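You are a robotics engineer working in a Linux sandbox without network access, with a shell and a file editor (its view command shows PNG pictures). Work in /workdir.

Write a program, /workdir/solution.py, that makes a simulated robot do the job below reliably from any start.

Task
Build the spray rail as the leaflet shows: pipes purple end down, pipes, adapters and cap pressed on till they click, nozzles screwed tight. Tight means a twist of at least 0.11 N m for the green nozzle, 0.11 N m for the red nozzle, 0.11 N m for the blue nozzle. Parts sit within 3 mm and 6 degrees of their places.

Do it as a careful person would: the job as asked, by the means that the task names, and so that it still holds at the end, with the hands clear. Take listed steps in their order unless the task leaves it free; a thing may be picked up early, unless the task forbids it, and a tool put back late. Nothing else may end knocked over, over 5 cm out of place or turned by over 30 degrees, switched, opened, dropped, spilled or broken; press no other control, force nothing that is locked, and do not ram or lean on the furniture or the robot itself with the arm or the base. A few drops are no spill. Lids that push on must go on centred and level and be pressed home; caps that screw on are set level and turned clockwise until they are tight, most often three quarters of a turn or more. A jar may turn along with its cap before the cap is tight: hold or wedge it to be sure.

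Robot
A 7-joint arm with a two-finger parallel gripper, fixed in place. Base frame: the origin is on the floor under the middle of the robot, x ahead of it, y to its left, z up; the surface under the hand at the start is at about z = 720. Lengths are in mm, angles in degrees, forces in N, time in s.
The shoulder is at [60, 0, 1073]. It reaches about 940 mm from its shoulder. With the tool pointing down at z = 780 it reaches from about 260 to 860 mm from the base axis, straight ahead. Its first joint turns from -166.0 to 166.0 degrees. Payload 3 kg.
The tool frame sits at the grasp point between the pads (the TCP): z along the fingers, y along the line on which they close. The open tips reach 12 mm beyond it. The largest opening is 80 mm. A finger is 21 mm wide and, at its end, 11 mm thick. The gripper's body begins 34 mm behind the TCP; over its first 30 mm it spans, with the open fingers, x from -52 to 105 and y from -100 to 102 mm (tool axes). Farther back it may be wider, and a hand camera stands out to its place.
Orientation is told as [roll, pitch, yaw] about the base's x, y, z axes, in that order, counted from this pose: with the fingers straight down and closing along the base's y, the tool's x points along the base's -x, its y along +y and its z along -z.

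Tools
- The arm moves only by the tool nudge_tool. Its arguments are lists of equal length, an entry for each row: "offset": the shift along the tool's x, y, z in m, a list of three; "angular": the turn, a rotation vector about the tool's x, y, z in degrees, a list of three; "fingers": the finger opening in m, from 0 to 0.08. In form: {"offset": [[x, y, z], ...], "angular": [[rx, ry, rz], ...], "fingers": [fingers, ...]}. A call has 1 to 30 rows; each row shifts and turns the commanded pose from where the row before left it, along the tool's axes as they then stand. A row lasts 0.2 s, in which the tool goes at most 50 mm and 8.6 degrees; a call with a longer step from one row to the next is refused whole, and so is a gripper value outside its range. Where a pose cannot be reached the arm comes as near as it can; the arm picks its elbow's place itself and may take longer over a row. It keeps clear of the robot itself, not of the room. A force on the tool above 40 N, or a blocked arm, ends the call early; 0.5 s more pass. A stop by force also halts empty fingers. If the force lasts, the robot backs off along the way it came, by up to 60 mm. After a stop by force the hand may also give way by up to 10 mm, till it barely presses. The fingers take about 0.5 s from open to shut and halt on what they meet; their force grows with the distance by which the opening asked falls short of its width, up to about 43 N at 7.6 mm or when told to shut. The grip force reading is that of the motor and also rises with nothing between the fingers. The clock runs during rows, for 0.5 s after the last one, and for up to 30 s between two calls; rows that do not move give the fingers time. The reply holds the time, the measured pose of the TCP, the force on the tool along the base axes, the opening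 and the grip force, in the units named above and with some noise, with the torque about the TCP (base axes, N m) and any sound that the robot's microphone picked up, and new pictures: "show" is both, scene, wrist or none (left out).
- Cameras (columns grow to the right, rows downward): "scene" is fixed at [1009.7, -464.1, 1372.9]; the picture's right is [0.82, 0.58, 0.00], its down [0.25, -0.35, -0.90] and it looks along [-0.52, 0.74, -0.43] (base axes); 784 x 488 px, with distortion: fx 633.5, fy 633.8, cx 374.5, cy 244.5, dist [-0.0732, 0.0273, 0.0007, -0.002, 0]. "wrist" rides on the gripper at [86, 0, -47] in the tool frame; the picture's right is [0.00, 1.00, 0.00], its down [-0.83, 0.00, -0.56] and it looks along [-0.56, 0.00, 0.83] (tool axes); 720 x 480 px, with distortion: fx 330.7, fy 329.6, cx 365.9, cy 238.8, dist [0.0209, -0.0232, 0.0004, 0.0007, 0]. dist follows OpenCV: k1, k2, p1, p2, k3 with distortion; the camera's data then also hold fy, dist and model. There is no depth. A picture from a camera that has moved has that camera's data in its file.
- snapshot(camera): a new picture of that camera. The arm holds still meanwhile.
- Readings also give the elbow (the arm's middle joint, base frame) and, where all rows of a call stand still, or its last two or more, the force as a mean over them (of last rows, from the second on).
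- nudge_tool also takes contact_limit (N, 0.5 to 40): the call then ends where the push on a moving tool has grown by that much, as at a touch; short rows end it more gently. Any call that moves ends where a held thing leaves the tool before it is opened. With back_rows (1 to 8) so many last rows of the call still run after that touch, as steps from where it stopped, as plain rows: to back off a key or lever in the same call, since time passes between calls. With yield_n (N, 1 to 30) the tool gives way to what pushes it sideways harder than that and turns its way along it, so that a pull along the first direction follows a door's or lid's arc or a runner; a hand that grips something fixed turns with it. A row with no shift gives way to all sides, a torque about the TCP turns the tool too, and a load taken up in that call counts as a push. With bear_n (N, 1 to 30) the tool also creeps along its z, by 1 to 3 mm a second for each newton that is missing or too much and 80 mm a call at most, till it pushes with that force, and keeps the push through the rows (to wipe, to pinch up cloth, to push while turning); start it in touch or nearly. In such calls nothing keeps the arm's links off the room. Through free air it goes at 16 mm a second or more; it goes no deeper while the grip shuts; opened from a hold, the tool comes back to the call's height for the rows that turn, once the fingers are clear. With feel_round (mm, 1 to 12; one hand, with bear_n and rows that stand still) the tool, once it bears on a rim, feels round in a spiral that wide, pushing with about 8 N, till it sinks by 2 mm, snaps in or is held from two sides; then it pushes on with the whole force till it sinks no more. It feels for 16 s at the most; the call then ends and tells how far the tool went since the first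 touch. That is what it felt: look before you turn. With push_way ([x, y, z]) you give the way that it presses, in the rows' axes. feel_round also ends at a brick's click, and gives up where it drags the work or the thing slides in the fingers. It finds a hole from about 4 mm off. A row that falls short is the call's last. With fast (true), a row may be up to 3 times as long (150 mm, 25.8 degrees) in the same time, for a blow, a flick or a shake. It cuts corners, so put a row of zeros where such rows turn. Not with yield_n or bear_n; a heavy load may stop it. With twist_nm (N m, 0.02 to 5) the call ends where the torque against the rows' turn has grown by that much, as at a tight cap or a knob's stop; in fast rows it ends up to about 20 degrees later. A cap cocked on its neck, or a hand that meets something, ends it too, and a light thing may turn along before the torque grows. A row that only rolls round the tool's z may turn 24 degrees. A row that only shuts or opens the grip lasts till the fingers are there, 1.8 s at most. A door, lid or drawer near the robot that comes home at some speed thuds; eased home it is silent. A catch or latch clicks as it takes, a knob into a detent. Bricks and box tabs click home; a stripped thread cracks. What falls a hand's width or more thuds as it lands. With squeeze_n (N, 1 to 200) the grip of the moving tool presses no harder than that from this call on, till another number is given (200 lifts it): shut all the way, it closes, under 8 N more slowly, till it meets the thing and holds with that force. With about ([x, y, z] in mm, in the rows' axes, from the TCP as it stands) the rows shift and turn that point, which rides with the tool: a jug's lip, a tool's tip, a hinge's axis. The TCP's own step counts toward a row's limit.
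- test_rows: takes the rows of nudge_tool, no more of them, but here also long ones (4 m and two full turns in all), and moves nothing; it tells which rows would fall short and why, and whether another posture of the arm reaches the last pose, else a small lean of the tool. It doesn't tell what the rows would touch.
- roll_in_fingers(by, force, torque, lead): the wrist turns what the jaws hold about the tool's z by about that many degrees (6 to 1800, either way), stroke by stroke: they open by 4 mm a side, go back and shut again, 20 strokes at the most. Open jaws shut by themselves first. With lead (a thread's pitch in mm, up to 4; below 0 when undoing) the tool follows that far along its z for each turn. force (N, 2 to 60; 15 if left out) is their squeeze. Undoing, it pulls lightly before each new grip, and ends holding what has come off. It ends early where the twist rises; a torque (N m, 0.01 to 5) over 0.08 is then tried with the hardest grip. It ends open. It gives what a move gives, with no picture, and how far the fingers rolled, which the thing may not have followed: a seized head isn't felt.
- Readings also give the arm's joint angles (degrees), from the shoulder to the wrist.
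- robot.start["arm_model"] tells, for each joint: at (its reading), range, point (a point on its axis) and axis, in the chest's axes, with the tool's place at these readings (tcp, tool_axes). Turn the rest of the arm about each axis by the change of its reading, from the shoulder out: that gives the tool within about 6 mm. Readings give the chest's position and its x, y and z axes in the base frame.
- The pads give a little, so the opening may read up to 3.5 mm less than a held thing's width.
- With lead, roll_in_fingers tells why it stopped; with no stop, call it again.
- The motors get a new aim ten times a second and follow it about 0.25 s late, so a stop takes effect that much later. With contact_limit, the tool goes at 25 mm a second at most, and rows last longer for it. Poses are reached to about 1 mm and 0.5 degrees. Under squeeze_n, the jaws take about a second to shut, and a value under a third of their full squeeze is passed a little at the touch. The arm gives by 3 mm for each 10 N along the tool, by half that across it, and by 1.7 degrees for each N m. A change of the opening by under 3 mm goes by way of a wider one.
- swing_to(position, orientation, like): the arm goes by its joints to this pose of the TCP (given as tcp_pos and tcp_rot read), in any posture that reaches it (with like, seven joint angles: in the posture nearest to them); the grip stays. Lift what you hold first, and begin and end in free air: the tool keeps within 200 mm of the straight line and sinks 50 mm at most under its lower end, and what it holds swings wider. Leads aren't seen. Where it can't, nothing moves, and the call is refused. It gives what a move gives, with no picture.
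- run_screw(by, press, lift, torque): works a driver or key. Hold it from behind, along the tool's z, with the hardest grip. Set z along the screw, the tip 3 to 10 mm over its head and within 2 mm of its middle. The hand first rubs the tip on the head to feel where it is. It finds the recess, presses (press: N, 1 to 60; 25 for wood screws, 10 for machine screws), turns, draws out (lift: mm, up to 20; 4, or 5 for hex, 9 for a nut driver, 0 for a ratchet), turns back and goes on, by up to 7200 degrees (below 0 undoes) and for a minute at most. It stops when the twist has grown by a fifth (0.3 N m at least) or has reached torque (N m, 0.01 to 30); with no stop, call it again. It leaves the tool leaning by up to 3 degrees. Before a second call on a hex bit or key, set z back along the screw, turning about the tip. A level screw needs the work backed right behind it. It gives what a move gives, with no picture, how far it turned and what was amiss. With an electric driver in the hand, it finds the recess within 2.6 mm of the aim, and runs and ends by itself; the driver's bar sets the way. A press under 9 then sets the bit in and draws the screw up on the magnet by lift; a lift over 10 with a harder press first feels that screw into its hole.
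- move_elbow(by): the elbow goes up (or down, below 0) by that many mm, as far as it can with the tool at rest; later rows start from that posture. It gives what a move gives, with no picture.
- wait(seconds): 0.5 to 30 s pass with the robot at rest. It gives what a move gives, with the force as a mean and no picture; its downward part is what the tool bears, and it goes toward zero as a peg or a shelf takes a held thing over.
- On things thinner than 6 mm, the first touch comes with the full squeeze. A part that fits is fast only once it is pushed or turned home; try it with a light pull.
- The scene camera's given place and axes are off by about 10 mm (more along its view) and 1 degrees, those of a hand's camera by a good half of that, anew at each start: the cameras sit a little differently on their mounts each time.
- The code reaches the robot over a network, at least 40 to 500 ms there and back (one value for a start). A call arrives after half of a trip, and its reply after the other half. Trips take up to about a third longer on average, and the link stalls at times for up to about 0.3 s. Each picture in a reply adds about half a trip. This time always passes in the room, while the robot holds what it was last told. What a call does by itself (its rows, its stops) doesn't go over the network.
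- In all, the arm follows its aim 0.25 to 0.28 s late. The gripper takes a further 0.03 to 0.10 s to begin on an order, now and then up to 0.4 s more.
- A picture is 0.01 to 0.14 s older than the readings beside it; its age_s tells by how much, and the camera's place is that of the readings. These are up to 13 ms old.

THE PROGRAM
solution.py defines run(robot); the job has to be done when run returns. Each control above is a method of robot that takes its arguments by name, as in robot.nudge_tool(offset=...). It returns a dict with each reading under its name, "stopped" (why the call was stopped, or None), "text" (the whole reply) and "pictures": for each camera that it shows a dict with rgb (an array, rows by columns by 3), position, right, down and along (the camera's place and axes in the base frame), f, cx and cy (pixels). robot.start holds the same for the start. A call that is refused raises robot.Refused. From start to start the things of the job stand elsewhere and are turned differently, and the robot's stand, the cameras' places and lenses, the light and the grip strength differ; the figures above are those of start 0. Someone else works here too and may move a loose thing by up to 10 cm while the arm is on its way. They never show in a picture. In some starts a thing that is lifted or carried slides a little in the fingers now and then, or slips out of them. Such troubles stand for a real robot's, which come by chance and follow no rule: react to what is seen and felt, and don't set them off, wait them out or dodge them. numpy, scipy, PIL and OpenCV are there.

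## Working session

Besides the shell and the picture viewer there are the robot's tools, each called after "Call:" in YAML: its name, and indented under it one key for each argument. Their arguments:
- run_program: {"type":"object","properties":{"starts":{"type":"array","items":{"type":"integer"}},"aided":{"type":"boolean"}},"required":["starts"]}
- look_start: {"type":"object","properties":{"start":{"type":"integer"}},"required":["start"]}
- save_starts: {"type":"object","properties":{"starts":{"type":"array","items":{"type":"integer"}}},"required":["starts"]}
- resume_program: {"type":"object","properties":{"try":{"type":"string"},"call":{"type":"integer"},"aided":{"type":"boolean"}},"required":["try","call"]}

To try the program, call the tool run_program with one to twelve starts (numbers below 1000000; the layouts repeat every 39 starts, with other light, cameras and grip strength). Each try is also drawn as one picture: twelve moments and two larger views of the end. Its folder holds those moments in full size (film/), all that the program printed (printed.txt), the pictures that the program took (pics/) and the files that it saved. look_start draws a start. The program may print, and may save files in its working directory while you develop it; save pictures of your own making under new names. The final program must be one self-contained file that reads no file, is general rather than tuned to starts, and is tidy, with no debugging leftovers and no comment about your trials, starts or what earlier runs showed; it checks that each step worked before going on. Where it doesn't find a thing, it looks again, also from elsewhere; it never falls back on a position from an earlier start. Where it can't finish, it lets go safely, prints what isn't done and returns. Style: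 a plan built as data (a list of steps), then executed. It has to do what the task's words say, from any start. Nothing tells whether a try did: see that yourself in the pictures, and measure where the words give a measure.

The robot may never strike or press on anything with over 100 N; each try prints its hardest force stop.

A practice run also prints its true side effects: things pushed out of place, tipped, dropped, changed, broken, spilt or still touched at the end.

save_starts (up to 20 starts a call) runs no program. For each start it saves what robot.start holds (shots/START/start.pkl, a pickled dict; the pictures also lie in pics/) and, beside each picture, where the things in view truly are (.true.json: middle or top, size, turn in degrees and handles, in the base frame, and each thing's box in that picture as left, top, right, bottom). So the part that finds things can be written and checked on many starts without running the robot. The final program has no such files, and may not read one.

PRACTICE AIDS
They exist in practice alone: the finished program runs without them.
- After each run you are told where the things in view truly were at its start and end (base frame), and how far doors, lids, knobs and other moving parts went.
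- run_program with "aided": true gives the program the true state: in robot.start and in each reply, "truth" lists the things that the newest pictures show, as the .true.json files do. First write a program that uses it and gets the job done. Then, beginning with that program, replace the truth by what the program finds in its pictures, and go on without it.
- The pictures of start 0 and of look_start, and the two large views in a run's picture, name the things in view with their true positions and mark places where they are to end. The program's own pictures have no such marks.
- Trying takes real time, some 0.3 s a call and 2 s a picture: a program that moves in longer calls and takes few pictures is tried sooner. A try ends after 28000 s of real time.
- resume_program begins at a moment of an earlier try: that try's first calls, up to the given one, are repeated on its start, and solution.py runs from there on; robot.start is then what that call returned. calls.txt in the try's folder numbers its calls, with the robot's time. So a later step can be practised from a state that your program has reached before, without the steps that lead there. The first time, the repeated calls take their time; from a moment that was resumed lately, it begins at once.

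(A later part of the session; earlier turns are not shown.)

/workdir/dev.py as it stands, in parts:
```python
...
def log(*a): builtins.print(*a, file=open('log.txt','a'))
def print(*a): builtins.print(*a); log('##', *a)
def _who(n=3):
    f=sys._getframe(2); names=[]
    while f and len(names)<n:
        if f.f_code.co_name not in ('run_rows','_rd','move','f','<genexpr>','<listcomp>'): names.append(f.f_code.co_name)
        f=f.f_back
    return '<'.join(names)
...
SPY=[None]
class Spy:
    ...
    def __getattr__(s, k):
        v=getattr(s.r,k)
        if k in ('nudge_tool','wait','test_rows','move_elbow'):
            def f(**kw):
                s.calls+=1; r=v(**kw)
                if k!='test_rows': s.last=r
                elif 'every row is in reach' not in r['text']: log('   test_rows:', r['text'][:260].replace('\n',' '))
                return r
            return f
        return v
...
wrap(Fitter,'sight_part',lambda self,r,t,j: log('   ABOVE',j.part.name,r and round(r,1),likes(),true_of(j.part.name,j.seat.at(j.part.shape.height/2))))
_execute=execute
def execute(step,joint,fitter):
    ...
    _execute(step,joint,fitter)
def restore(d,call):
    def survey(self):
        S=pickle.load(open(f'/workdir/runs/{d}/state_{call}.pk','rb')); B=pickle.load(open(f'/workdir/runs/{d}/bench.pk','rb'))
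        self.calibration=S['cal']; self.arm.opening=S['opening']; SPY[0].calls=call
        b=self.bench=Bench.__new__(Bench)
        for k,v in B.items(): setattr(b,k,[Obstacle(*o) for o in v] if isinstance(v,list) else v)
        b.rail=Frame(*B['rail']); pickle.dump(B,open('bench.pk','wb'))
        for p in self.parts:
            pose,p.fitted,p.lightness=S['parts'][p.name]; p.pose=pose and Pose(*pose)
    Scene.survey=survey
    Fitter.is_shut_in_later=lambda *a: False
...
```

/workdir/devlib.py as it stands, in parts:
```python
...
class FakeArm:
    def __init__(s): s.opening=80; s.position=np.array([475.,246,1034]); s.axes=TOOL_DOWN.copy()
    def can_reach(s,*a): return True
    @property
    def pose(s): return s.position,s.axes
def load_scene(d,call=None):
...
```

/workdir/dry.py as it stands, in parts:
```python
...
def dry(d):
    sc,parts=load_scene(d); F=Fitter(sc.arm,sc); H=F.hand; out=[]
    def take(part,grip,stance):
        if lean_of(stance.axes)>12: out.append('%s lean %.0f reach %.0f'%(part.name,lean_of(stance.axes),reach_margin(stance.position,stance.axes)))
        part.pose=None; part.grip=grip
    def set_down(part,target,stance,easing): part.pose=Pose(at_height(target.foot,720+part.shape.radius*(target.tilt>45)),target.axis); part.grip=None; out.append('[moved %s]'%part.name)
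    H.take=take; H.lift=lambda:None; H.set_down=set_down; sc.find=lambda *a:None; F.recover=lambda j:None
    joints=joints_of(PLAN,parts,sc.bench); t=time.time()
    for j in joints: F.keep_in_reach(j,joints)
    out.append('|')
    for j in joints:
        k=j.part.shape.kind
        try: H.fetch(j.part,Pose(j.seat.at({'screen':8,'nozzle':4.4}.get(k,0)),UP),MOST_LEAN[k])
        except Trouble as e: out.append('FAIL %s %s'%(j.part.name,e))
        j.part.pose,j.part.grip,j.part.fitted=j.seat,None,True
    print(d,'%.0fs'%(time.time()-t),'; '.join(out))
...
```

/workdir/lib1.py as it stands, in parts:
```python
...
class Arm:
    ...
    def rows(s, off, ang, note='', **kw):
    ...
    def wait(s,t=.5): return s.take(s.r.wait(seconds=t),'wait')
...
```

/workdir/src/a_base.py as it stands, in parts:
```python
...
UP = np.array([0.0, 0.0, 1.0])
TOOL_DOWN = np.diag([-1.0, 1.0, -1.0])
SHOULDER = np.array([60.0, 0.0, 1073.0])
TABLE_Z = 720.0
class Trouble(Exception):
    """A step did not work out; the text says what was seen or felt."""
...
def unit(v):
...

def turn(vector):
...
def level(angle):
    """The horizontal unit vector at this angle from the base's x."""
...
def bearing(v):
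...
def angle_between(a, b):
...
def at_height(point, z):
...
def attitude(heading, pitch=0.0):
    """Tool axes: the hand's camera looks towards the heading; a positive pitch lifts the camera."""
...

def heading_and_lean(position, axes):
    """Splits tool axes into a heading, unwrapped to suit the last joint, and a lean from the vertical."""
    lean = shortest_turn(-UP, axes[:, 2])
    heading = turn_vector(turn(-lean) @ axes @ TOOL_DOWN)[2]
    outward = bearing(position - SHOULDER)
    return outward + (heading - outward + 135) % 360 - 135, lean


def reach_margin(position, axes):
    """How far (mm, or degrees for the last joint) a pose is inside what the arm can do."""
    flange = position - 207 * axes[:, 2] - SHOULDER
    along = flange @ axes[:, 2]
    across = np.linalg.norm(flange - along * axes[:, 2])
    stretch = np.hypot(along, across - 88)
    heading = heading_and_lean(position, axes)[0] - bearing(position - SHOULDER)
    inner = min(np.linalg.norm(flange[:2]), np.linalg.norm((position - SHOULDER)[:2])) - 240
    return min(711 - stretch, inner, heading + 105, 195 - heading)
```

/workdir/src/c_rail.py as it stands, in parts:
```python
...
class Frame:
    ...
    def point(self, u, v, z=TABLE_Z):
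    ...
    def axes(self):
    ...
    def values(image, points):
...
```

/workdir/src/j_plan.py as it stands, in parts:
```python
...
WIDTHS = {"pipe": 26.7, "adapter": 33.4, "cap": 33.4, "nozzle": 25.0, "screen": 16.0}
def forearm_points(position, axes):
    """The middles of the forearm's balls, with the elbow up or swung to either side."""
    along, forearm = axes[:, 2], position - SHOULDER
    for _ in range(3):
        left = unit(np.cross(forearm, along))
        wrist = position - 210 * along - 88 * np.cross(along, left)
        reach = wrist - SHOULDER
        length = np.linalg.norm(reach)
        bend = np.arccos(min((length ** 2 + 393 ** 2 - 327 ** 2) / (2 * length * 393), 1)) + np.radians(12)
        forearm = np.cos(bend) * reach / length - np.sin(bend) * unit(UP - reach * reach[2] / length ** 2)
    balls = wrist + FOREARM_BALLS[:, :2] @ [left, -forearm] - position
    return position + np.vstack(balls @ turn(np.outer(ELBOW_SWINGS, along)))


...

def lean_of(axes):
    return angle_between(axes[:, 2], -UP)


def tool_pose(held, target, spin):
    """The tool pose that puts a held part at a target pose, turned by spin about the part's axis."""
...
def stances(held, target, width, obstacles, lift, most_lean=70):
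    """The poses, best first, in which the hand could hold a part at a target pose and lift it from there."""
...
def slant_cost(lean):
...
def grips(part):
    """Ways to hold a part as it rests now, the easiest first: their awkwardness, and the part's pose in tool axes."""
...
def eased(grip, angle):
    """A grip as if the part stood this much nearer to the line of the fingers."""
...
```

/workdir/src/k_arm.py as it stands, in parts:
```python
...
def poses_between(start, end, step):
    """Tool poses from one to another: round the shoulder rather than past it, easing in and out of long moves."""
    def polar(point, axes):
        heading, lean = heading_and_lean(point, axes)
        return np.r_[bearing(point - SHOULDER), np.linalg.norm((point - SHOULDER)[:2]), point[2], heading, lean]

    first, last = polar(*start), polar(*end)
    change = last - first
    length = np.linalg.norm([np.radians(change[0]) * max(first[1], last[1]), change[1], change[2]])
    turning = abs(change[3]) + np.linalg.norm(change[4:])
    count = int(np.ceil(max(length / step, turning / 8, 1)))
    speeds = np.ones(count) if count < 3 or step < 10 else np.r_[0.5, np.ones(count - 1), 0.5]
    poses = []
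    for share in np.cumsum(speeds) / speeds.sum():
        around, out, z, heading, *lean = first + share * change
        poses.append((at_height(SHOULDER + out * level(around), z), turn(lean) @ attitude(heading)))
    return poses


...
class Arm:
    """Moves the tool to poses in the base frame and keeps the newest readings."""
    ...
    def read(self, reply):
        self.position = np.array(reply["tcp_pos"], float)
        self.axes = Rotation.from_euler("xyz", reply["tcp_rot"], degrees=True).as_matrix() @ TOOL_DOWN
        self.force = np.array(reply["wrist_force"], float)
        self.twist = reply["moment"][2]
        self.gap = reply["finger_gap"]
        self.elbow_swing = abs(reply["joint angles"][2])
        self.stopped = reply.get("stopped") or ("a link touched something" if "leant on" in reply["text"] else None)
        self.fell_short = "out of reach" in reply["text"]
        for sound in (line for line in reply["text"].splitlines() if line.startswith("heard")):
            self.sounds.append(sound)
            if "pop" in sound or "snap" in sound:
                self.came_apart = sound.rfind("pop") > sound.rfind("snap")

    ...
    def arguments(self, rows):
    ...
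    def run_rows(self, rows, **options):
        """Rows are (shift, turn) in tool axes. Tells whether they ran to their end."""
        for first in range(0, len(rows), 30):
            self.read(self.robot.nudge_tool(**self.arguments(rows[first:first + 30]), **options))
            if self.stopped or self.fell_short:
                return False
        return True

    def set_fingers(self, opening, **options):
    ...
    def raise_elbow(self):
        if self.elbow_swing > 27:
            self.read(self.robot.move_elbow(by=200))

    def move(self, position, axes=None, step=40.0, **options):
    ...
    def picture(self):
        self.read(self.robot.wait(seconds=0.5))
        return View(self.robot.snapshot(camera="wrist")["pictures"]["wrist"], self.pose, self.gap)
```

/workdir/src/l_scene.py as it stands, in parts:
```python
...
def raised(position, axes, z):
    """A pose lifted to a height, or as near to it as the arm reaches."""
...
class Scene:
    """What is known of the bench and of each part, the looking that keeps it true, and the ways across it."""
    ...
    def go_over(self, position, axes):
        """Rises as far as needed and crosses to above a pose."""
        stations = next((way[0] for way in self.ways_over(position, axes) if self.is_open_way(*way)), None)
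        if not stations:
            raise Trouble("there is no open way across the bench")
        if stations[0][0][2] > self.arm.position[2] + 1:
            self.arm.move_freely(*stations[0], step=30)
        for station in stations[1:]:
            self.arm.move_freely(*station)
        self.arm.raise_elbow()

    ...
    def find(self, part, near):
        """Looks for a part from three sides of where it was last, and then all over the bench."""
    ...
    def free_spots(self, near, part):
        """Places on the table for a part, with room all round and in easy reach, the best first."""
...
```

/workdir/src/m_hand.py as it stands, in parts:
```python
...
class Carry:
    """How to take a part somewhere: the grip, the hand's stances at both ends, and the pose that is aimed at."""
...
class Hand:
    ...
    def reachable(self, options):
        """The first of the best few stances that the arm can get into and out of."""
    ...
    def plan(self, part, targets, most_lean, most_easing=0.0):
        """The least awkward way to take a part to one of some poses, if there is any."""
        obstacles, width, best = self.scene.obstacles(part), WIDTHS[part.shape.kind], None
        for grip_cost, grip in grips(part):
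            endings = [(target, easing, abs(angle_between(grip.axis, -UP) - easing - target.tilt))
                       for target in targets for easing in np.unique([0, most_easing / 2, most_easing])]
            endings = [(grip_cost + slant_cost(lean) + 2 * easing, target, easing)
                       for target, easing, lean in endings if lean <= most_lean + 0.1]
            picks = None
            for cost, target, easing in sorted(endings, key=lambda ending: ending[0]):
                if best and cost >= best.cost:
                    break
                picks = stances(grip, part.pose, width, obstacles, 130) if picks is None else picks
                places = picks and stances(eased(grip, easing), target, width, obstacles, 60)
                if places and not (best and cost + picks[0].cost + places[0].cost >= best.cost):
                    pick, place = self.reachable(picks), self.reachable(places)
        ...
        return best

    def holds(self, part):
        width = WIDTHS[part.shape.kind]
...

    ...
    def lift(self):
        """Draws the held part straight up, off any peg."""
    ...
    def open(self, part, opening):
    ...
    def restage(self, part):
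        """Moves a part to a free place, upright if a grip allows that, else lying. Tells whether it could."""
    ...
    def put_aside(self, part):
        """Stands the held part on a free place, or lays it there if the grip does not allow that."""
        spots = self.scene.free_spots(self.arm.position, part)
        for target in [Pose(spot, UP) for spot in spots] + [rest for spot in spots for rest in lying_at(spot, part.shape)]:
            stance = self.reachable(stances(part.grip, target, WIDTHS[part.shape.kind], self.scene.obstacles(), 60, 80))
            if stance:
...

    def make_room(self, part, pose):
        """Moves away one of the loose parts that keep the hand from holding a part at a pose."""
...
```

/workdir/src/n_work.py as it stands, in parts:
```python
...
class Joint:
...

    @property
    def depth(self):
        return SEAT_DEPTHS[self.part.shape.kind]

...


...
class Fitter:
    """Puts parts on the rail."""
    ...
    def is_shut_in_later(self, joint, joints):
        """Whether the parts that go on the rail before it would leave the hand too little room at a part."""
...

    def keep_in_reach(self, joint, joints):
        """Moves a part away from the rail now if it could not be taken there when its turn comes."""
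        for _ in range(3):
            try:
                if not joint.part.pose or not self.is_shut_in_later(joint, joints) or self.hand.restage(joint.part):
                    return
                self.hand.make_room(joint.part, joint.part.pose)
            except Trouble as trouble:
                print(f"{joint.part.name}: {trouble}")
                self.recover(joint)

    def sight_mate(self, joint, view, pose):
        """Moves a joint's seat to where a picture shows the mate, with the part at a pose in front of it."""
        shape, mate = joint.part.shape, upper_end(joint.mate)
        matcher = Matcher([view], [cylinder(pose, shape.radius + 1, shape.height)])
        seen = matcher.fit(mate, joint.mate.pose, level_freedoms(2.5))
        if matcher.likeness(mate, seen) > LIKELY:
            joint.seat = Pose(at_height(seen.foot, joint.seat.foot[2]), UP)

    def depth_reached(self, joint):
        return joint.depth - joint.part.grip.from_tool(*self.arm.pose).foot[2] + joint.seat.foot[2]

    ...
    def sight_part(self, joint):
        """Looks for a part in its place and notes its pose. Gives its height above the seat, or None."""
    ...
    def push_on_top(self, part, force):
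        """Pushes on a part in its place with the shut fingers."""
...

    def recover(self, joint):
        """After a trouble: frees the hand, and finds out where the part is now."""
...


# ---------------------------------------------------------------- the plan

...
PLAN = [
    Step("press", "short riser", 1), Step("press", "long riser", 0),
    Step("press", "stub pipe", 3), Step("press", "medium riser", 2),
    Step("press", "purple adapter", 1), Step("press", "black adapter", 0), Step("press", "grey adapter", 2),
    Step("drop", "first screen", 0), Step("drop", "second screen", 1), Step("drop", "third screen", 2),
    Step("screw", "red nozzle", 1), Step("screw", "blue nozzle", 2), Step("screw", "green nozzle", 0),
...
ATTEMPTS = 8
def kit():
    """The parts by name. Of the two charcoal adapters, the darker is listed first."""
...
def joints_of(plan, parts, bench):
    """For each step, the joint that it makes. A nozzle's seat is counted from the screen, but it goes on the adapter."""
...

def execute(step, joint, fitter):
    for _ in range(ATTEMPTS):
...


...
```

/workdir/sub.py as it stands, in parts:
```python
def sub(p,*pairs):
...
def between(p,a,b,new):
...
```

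```bash
cd /workdir; cat > e1.py <<'E'
from sub import *
between('src/a_base.py','def reach_margin','    heading = heading_and_lean(position, axes)[0] - bearing','''def forearm_slant(length):
    """The angle by which the forearm points below the line from the shoulder to a wrist this far away."""
    return np.degrees(np.arccos(min((length ** 2 + 393 ** 2 - 327 ** 2) / (2 * length * 393), 1))) + 12


def wrist_bend(flange, along):
    """How far the hand stays bent down from the forearm, less what a lean to the side needs. Below 0 the wrist flips."""
    outward = unit(flange * [1, 1, 0])
    lean = np.arctan2(along @ outward, -along[2])
    out, up = flange @ outward - 88 * np.cos(lean), flange[2] - 88 * np.sin(lean)
    sideways = np.arcsin(min(abs(along[0] * outward[1] - along[1] * outward[0]), 1))
    return np.degrees(np.arctan2(out, -up) - lean - 0.25 * sideways) - forearm_slant(np.hypot(out, up)) + 4


def reach_margin(position, axes):
    """How far (mm, or degrees for the joints of the wrist) a pose is inside what the arm can do."""
    flange = position - 207 * axes[:, 2] - SHOULDER
    along = flange @ axes[:, 2]
    across = np.linalg.norm(flange - along * axes[:, 2])
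    stretch = np.hypot(along, across - 88)
''')
sub('src/a_base.py',("return min(711 - stretch, inner, heading + 105, 195 - heading)","return min(711 - stretch, inner, heading + 105, 195 - heading, 4 * wrist_bend(flange, axes[:, 2]))"))
sub('src/j_plan.py',("bend = np.arccos(min((length ** 2 + 393 ** 2 - 327 ** 2) / (2 * length * 393), 1)) + np.radians(12)","bend = np.radians(forearm_slant(length))"))
sub('src/k_arm.py',("""        heading, lean = heading_and_lean(point, axes)
        return np.r_[bearing(point - SHOULDER), np.linalg.norm((point - SHOULDER)[:2]), point[2], heading, lean]
""","""        (heading, lean), around = heading_and_lean(point, axes), bearing(point - SHOULDER)
        return np.r_[around, np.linalg.norm((point - SHOULDER)[:2]), point[2], heading, lean @ turn(around * UP)]
"""),
("turning = abs(change[3]) + np.linalg.norm(change[4:])","turning = abs(change[3]) + np.linalg.norm(change[4:]) + abs(change[0]) * np.radians(np.linalg.norm([first[4:], last[4:]]))"),
("turn(lean) @ attitude(heading)))","turn(turn(around * UP) @ lean) @ attitude(heading)))"),
("""        self.elbow_swing = abs(reply["joint angles"][2])
""","""        self.joints = reply["joint angles"]
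"""),
("""        if self.elbow_swing > 27:
            self.read(self.robot.move_elbow(by=200))
""",'''        if abs(self.joints[2]) > 27:
            self.read(self.robot.move_elbow(by=200))

    def untangle(self):
        """If the wrist or the shoulder has flipped over, rises and swings into the usual posture."""
        if abs(self.joints[2]) < 80 and abs(self.joints[4]) < 115 and self.joints[5] > -12:
            return
        outward = bearing(self.position - SHOULDER)
        easy = at_height(SHOULDER + 400 * level(outward), 1120)
        if self.move(at_height(self.position, max(self.position[2], 1000)), step=20):
            self.move(easy, step=20)
        try:
            self.read(self.robot.swing_to(position=easy.tolist(), orientation=[0, 0, float(outward)],
                                          like=[float(outward), -15, 0, 130, 0, 65, 0]))
        except self.robot.Refused as refusal:
            raise Trouble(f"the arm cannot get into its usual posture ({refusal})") from None
'''))
sub('src/l_scene.py',('''crosses to above a pose."""
''','''crosses to above a pose."""
        self.arm.untangle()
'''))
sub('dev.py',("('nudge_tool','wait','test_rows','move_elbow')","('nudge_tool','wait','test_rows','move_elbow','swing_to')"),
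("elif 'every row is in reach' not in r['text']: log('   test_rows:', r['text'][:260]","elif 'every row is in reach' not in r['text']: log('   test_rows:', r['text'][:160]"))
E
python e1.py; cat > t1.py <<'E'
from devlib import *
import re
R=[]
for f in sorted(glob.glob('runs/02[6-9]*/log.txt')):
    for l in open(f):
        m=re.match(r'c(\d+) t\S+ (\S+) (\[.*?\]) (\[.*?\]) F .* J (\[.*?\])',l)
        if not m or 'bear' in m[2] or 'roll' in m[2]: continue
        pos=np.array(eval(m[3])); ax=Rotation.from_euler('xyz',eval(m[4]),degrees=True).as_matrix()@TOOL_DOWN; J=eval(m[5])
        R.append([wrist_bend(pos-207*ax[:,2]-SHOULDER,ax[:,2]),lean_of(ax),*J])
R=np.array(R)
for a,b in ((-99,-10),(-10,-3),(-3,0),(0,3),(3,6),(6,12),(12,30)):
    k=(R[:,0]>=a)&(R[:,0]<b); print(a,b,k.sum(),'min lean',R[k,1].min().round(),'J5 pct',np.percentile(abs(R[k,6]),[10,50,90,100]))
E
python t1.py; cat > x.py <<'E'
def run(robot):
    arm=Arm(Spy(robot)); arm.opening=42
    arm.untangle(); log('done',arm.joints)
E
./build.sh x.py
```

```text
-99 -10 39 min lean 20.0 J5 pct [ 91.6 105.  140.  157. ]
-10 -3 27 min lean 0.0 J5 pct [ 50.  88. 154. 157.]
-3 0 23 min lean 0.0 J5 pct [ 3.2 18.  53.2 55. ]
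0 3 28 min lean 0.0 J5 pct [  2.   18.  148.3 161. ]
3 6 40 min lean 0.0 J5 pct [  4.  19. 156. 163.]
6 12 185 min lean 0.0 J5 pct [  3.  15.  38. 156.]
12 30 1478 min lean 0.0 J5 pct [  2.  10.  27. 164.]
```

Call:
resume_program:
  try: "029_start19"
  call: 136
  aided: true

```text
start 19: the program ran to its end; ended at 327 s after 2 calls; force stops 0; side effects: none; picture: runs/030_start19/film.png
truly, at the start (base frame, mm): yellow screen middle [346.0, -356.0, 733.0], turned -90.0 degrees; yellow screen middle [376.0, -312.0, 733.0], turned -114.0 degrees; yellow screen middle [224.0, -419.0, 733.0], turned 2.0 degrees; long riser middle [806.0, -280.0, 792.0], turned -129.0 degrees; short riser middle [700.0, -78.0, 757.0], turned 91.0 degrees; medium riser middle [529.0, -112.0, 770.0], turned -79.0 degrees; stub pipe middle [628.0, -413.0, 746.0], turned -14.0 degrees; black adapter middle [559.0, -165.0, 741.0], turned -41.0 degrees; purple adapter middle [428.0, -133.0, 741.0], turned 121.0 degrees; grey adapter middle [700.0, -327.0, 741.0], turned -4.0 degrees; green nozzle middle [343.0, -466.0, 731.0], turned -41.0 degrees; red nozzle middle [282.0, -315.0, 731.0], turned 158.0 degrees; blue nozzle middle [449.0, -256.0, 731.0], turned -47.0 degrees; flush cap middle [323.0, -400.0, 733.0], turned 143.0 degrees
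truly, at the end (base frame, mm): yellow screen middle [346.0, -356.0, 733.0], turned -90.0 degrees; yellow screen middle [376.0, -312.0, 733.0], turned -114.0 degrees; yellow screen middle [224.0, -419.0, 733.0], turned 2.0 degrees; long riser middle [806.0, -280.0, 792.0], turned -129.0 degrees; short riser middle [849.0, -252.0, 733.0], turned 41.0 degrees; medium riser middle [529.0, -112.0, 770.0], turned -79.0 degrees; stub pipe middle [628.0, -413.0, 746.0], turned -14.0 degrees; black adapter middle [559.0, -165.0, 741.0], turned -41.0 degrees; purple adapter middle [428.0, -133.0, 741.0], turned 121.0 degrees; grey adapter middle [113.0, -515.0, 741.0], turned 156.0 degrees; green nozzle middle [343.0, -466.0, 731.0], turned -41.0 degrees; red nozzle middle [282.0, -315.0, 731.0], turned 158.0 degrees; blue nozzle middle [449.0, -256.0, 731.0], turned -47.0 degrees; flush cap middle [323.0, -400.0, 733.0], turned 143.0 degrees
```

```bash
cd /workdir; cut -c1-220 runs/030_start19/log.txt; cat >> t1.py <<'E'
k=(R[:,0]<0)&(R[:,1]<12); print(R[k].round()[::3])
E
python t1.py | tail -12; ./sl 029_start19 200 | head -30
```

```text
c0 t319.6 __init__<run<<module> [25.1, -594.2, 838.3] [-0.1, -34.2, -49.9] F [0.5, -0.7, 0.3] Mz -0.01 gap 42.2 J [-122, 45, 18, 97, -141, -28, 86] 
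c1 t321.7 untangle<run<<module> [26.1, -592.1, 927.1] [-0.6, -34.1, -49.8] F [0.4, 0.4, 0.8] Mz -0.01 gap 42.2 J [-130, 38, 33, 95, -164, -33, 111] ['out of reach, approached as far as the arm can: row 6 (row 6: joint 5,
c2 t327.3 untangle<run<<module> [36.7, -399.0, 1120.0] [-0.1, 0.2, -93.1] F [-0.1, 0.7, 1.1] Mz 0.0 gap 42.2 J [-91, -28, -2, 139, -1, 69, 1] 
done [-91.1, -28.0, -1.9, 139.4, -1.0, 68.8, 0.7]
-99 -10 39 min lean 20.0 J5 pct [ 91.6 105.  140.  157. ]
-10 -3 27 min lean 0.0 J5 pct [ 50.  88. 154. 157.]
-3 0 23 min lean 0.0 J5 pct [ 3.2 18.  53.2 55. ]
0 3 28 min lean 0.0 J5 pct [  2.   18.  148.3 161. ]
3 6 40 min lean 0.0 J5 pct [  4.  19. 156. 163.]
6 12 185 min lean 0.0 J5 pct [  3.  15.  38. 156.]
12 30 1478 min lean 0.0 J5 pct [  2.  10.  27. 164.]
[[ -2.   0.  58.  22.  -1. 164.  -4.  -6. -40.]
 [ -2.   0.  58.  22.  -1. 164.  -4.  -6. -40.]
 [ -3.   0.  48.  23.  12. 162.  52.  -6. -83.]
 [ -2.   0.  57.  21.   2. 164.   6.  -6. -47.]]
   SEARCH cpu 53 missing []
   BENCH [526.2, -413.2, 793.0] -135.0 [[-556.0, 592.0], [-292.0, 428.0]] [[621.6, -317.7], [558.0, -381.4], [494.4, -445.1], [430.8, -508.8]] [ 1.95 -1.62 -0.22 -0.03 -0.47  0.18]
   PLAN grey adapter cpu 27.1 cost 36.1 grip [0.0, 0.0, 25.0] slant 0 easing 0 pick h150 lean 0 open 49 place h-40 lean 0 open 49
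   GRIP grey adapter [-0.1, 0.0, 24.0] [-0.2, -0.0, -100.0] TRUE [700.0, -327.0, 741.0] tilt 0 err [0.2, -0.1, 0.0]
   HELD grey adapter [0.2, -0.0, 24.0] [-0.2, -0.0, -100.0] ada 0.20 ada 0.19 ada 0.22 ada 0.23 TRUE [112.0, -515.0, 781.0] tilt 0 err [-0.6, 0.4, -0.1]
== STEP short riser call 64 real 18:11:22
   PLAN short riser cpu 1.4 cost 4.0 grip [0.0, 0.0, 64.0] slant 0 easing 0 pick h40 lean 0 open 43 place h10 lean 0 open 43
   GRIP short riser [0.3, 0.0, 64.0] [0.0, 0.0, -100.0] TRUE [700.0, -78.0, 757.0] tilt 0 err [-0.1, 0.4, 0.5]
## short riser: the arm was stopped on its way (stopped in row 1: the held thing left the tool; the commanded pose is now the measured one)
   SEARCH cpu 13 missing []
     > short riser 0.45 [674.0, -50.9, 733.4] tilt 90 light -0.35
   PLAN short riser cpu 1.0 None
   PLAN short riser cpu 22.9 cost 77.4 grip [33.5, -0.0, 55.5] slant 40 easing 0 pick h129 lean 50 open 43 place h-50 lean 40 open 43
   GRIP short riser [33.3, -0.0, 54.8] [-64.5, 0.0, -76.4] TRUE [674.0, -51.0, 733.0] tilt 90 err [-0.3, -0.5, 0.3]
   HELD short riser [29.1, -0.0, 61.1] [-55.4, -0.0, -83.3] pip 0.05 pip 0.07 pip 0.39 pip 0.39 TRUE [28.0, -600.0, 796.0] tilt 3 err [0.3, -0.3, 0.3]
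   test_rows: would fall short: row 2, 3, 4, 5, 6 (row 2: joint 5, 6 at its end (1 is at the shoulder); short by 7.0 mm and 3.0 degrees; another posture of the arm reaches the last pose)
   test_rows: would fall short: row 2, 3, 4, 5, 6, 7 (row 2: joint 5, 6 at its end (1 is at the shoulder); short by 4.0 mm and 2.0 degrees; another posture of the arm reaches the last pose)
   test_rows: would fall short: row 2, 3, 4, 5, 6, 7 (row 2: joint 5, 6 at its end (1 is at the shoulder); short by 4.0 mm and 2.0 degrees; another posture of the arm reaches the last pose)
   test_rows: would fall short: row 3, 4, 5, 6, 7, 8 (row 3: joint 5, 6 at its end (1 is at the shoulder); short by 11.0 mm and 6.0 degrees; another posture of the arm reaches the last pose)
   test_rows: would fall short: row 3, 4, 5, 6, 7, 8 (row 3: joint 5, 6, 7 at its end (1 is at the shoulder); short by 11.0 mm and 6.0 degrees; another posture of the arm reaches the last pose)
   test_rows: would fall short: row 4, 5, 6, 7, 8, 9, 10, 11, 12, 13, 14 (row 4: joint 5, 6, 7 at its end (1 is at the shoulder); short by 48.0 mm and 6.0 degrees; another posture of the arm reaches t
   test_rows: would fall short: row 4, 5, 6, 7, 8, 9, 10, 11, 12, 13, 14 (row 4: joint 5, 6, 7 at its end (1 is at the shoulder); short by 48.0 mm and 5.0 degrees; another posture of the arm reaches t
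   test_rows: would fall short: row 4, 5, 6, 7, 8, 9, 10, 11, 12, 13, 14 (row 4: joint 5, 6 at its end (1 is at the shoulder); short by 48.0 mm and 7.0 degrees; another posture of the arm reaches the 
   test_rows: would fall short: row 4, 5, 6, 7, 8, 9, 10, 11, 12, 13, 14 (row 4: joint 6, 7 at its end (1 is at the shoulder); short by 57.0 mm and 5.0 degrees; another posture of the arm reaches the 
   test_rows: would fall short: row 4, 5, 6, 7, 8, 9, 10, 11, 12, 13, 14 (row 4: joint 5, 6 at its end (1 is at the shoulder); short by 48.0 mm and 7.0 degrees; another posture of the arm reaches the 
   test_rows: would fall short: row 2, 3, 4, 5 (row 2: joint 5, 6 at its end (1 is at the shoulder); short by 10.0 mm and 4.0 degrees; another posture of the arm reaches the last pose)
   test_rows: would fall short: row 2, 3, 4, 5, 6 (row 2: joint 5, 6 at its end (1 is at the shoulder); short by 6.0 mm and 2.0 degrees; another posture of the arm reaches the last pose)
   test_rows: would fall short: row 2, 3, 4, 5, 6 (row 2: joint 5, 6 at its end (1 is at the shoulder); short by 5.0 mm and 2.0 degrees; another posture of the arm reaches the last pose)
   test_rows: would fall short: row 3, 4, 5, 6, 7, 8 (row 3: joint 5, 6 at its end (1 is at the shoulder); short by 10.0 mm and 5.0 degrees; another posture of the arm reaches the last pose)
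   test_rows: would fall short: row 3, 4, 5, 6, 7, 8 (row 3: joint 5, 6, 7 at its end (1 is at the shoulder); short by 8.0 mm and 4.0 degrees; another posture of the arm reaches the last pose)
```

```bash
cd /workdir; cat > e1.py <<'E'
from sub import *
sub('src/a_base.py',("""    return min(711 - stretch, inner, heading + 105, 195 - heading, 4 * wrist_bend(flange, axes[:, 2]))
""","""    bend = max(wrist_bend(flange, axes[:, 2]), 8 - lean_of(axes))
    return min(711 - stretch, inner, heading + 105, 195 - heading, 4 * bend)
"""),
("def heading_and_lean(","""def lean_of(axes):
    return np.degrees(np.arccos(np.clip(-axes[2, 2], -1, 1)))


def heading_and_lean("""))
sub('src/j_plan.py',("""def lean_of(axes):
    return angle_between(axes[:, 2], -UP)


""",""))
between('src/m_hand.py','        obstacles, width, best = self.scene.obstacles(part)','    def holds','''        self.arm.untangle()
        obstacles, width = self.scene.obstacles(part), WIDTHS[part.shape.kind]
        best, least = None, np.inf
        for grip_cost, grip in grips(part):
            endings = [(target, easing, abs(angle_between(grip.axis, -UP) - easing - target.tilt))
                       for target in targets for easing in np.unique([0, most_easing / 2, most_easing])]
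            endings = [(grip_cost + slant_cost(lean) + 2 * easing, target, easing)
                       for target, easing, lean in endings if lean <= most_lean + 0.1]
            endings = sorted([ending for ending in endings if ending[0] < least], key=lambda ending: ending[0])
            picks = stances(grip, part.pose, width, obstacles, 130) if endings else []
            for cost, target, easing in endings:
                if not picks or cost + picks[0].cost >= least:
                    break
                places = stances(eased(grip, easing), target, width, obstacles, 60)
                if places and cost + picks[0].cost + places[0].cost < least:
                    pick, place = self.reachable(picks), self.reachable(places)
                    if pick and place and cost + pick.cost + place.cost < least:
                        best = Carry(cost + pick.cost + place.cost, grip, pick, place, target, easing)
                        least = best.cost - 1
        return best

''')
sub('src/m_hand.py',("""        spots = self.scene.free_spots(self.arm.position, part)
""","""        self.arm.untangle()
        spots = self.scene.free_spots(self.arm.position, part)
"""))
sub('src/k_arm.py',("""            self.read(self.robot.nudge_tool(**self.arguments(rows[first:first + 30]), **options))
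""","""            self.call(self.robot.nudge_tool, **self.arguments(rows[first:first + 30]), **options)
"""),
("self.read(self.robot.move_elbow(by=200))","self.call(self.robot.move_elbow, by=200)"),
("self.read(self.robot.wait(seconds=0.5))","self.call(self.robot.wait, seconds=0.5)"),
("""        try:
            self.read(self.robot.swing_to(position=easy.tolist(), orientation=[0, 0, float(outward)],
                                          like=[float(outward), -15, 0, 130, 0, 65, 0]))
        except self.robot.Refused as refusal:
            raise Trouble(f"the arm cannot get into its usual posture ({refusal})") from None
""","""        self.call(self.robot.swing_to, position=easy.tolist(), orientation=[0, 0, outward], like=[outward, -25, 0, 140, 0, 70, 0])
"""),
("        outward = bearing(self.position - SHOULDER)\n        easy","        outward = float(bearing(self.position - SHOULDER))\n        easy"),
("""    @property
    def pose(self):""","""    def call(self, control, **arguments):
        try:
            self.read(control(**arguments))
        except self.robot.Refused as refusal:
            raise Trouble(f"the robot refused a move ({refusal})") from None

    @property
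    def pose(self):"""))
between('src/n_work.py','    def keep_in_reach','    def sight_mate','''    def keep_in_reach(self, joint, joints):
        """Moves a part away from the rail now if it could not be taken there when its turn comes."""
        for _ in range(4):
            if not joint.part.pose or not self.is_shut_in_later(joint, joints) or self.hand.restage(joint.part):
                return
            self.hand.make_room(joint.part, joint.part.pose)

    def fit(self, joint, action):
        """Carries out a step's action, and presses again on whatever was heard to come apart under it."""
        part = joint.part
        if not part.pose:
            self.scene.find(part, self.scene.bench.rail.middle)
        if not part.pose:
            raise Trouble("it is nowhere in view")
        if not part.fitted:
            getattr(self, action)(joint)
            part.pose, part.fitted = joint.seat, True
        if self.arm.came_apart:
            self.push_on_top(part, 28)

''')
between('src/n_work.py','    def recover','# ---------------------------------------------------------------- the plan','''    def free_hand(self):
        """Puts down whatever the hand still holds, on a free place if it can, and rises. Gives where it let go."""
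        arm, hand, load = self.arm, self.hand, self.scene.load
        if load and hand.holds(load):
            try:
                hand.lift()
                hand.put_aside(load)
                return arm.position
            except Trouble as trouble:
                print(f"{load.name}: {trouble}")
        if self.scene.load and hand.holds(load):
            arm.move(at_height(arm.position, TABLE_Z), step=5, contact_limit=3.5)
        if load:
            load.grip = None
        place = arm.position
        arm.set_fingers(max(arm.opening, arm.gap + 12, 32))
        arm.move(*raised(*arm.pose, place[2] + 40), step=10)
        return place

    def recover(self, joint):
        """After a trouble: frees the hand, and finds out where the part is now."""
        load = self.scene.load
        near = self.free_hand()
        if not joint.part.pose and np.linalg.norm((near - joint.seat.foot)[:2]) < 60:
            self.sight_part(joint)
        for part in {joint.part, load} - {None}:
            if not part.pose:
                self.scene.find(part, near)

    def persist(self, work, joint, argument, attempts):
        """Tries some work on a joint till it goes through, recovering in between. Tells whether it did."""
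        for attempt in range(attempts):
            try:
                if attempt:
                    self.recover(joint)
                work(joint, argument)
                return True
            except Trouble as trouble:
                print(f"{joint.part.name}: {trouble}")
        self.free_hand()
        return False


''')
s=open('src/n_work.py').read(); i=s.index('def execute(')
open('src/n_work.py','w').write(s[:i]+'''def execute(plan, parts, scene):
    fitter, joints = Fitter(scene.arm, scene), joints_of(plan, parts, scene.bench)
    for joint in joints:
        fitter.persist(fitter.keep_in_reach, joint, joints, 3)
    for step, joint in zip(plan, joints):
        if not fitter.persist(fitter.fit, joint, step.action, ATTEMPTS):
            raise Trouble(f"the {step.part} could not be fitted")


def run(robot):
    arm, parts = Arm(robot), kit()
    scene = Scene(arm, list(parts.values()))
    try:
        scene.survey()
        execute(PLAN, parts, scene)
    except Trouble as trouble:
        print(f"Stopped: {trouble}")
    arm.set_fingers(max(arm.opening, 40))
    arm.move(*raised(*arm.pose, 1050), step=20)
    left = [step.part for step in PLAN if not parts[step.part].fitted]
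    print(f"Not done: {', '.join(left)}" if left else "The spray rail is built.")
''')
between('dev.py','_execute=execute','def restore','''_persist=Fitter.persist
def persist(fitter,work,joint,arg,n):
    sc=fitter.scene; pz=lambda p: p and (p.foot,p.axis)
    if joint.part.fitted: return True
    if isinstance(arg,str):
        pickle.dump(dict(cal=sc.calibration,parts={p.name:(pz(p.pose),p.fitted,p.lightness) for p in sc.parts},opening=sc.arm.opening),open('state_%d.pk'%SPY[0].calls,'wb'))
        log('== STEP',joint.part.name,'call',SPY[0].calls,'real',time.strftime('%H:%M:%S'))
    return _persist(fitter,work,joint,arg,n)
Fitter.persist=persist
''')
sub('dev.py',("('run_rows','_rd',","('run_rows','_rd','call',"))
sub('devlib.py',("    def can_reach(s,*a): return True\n","    def can_reach(s,*a): return True\n    def untangle(s): pass\n"))
sub('dry.py',("F.recover=lambda j:None","F.recover=lambda j:None; F.free_hand=lambda:None"),("for j in joints: F.keep_in_reach(j,joints)","for j in joints: F.persist(F.keep_in_reach,j,joints,1)"))
E
python e1.py; ./build.sh; (python t.py a & python t.py b; wait)
```

```text
20s ['take short riser slant 90 lean 0 reach 85', '[moved short riser tilt 90 [481.  22. 738.]]', 'take short riser slant 60 lean 31 reach 139', '[moved short riser tilt 0 [564.  -8. 720.]]', 'take short riser slant 0 lean 0 reach 96']
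29s ['take short riser slant 90 lean 0 reach 59', '[moved short riser tilt 90 [564.  30. 738.]]', 'take short riser slant 60 lean 30 reach 86', '[moved short riser tilt 0 [493.  63. 720.]]', 'take short riser slant 0 lean 0 reach 70']
32s ['take stub pipe slant 120 lean 30 reach 7', '[moved stub pipe tilt 90 [177. 476. 738.]]', 'take stub pipe slant 40 lean 50 reach 44', '[moved stub pipe tilt 0 [151. 476. 720.]]', 'take stub pipe slant 0 lean 0 reach 77']
31s ['take grey adapter slant 0 lean 0 reach 60', '[moved grey adapter tilt 0 [564.  -8. 720.]]', 'take short riser slant 70 lean 20 reach 8', '[moved short riser tilt 90 [597. 120. 738.]]', 'take short riser slant 50 lean 40 reach 25', '[moved short riser tilt 0 [635. 120. 720.]]', 'take short riser slant 0 lean 0 reach 130']
```

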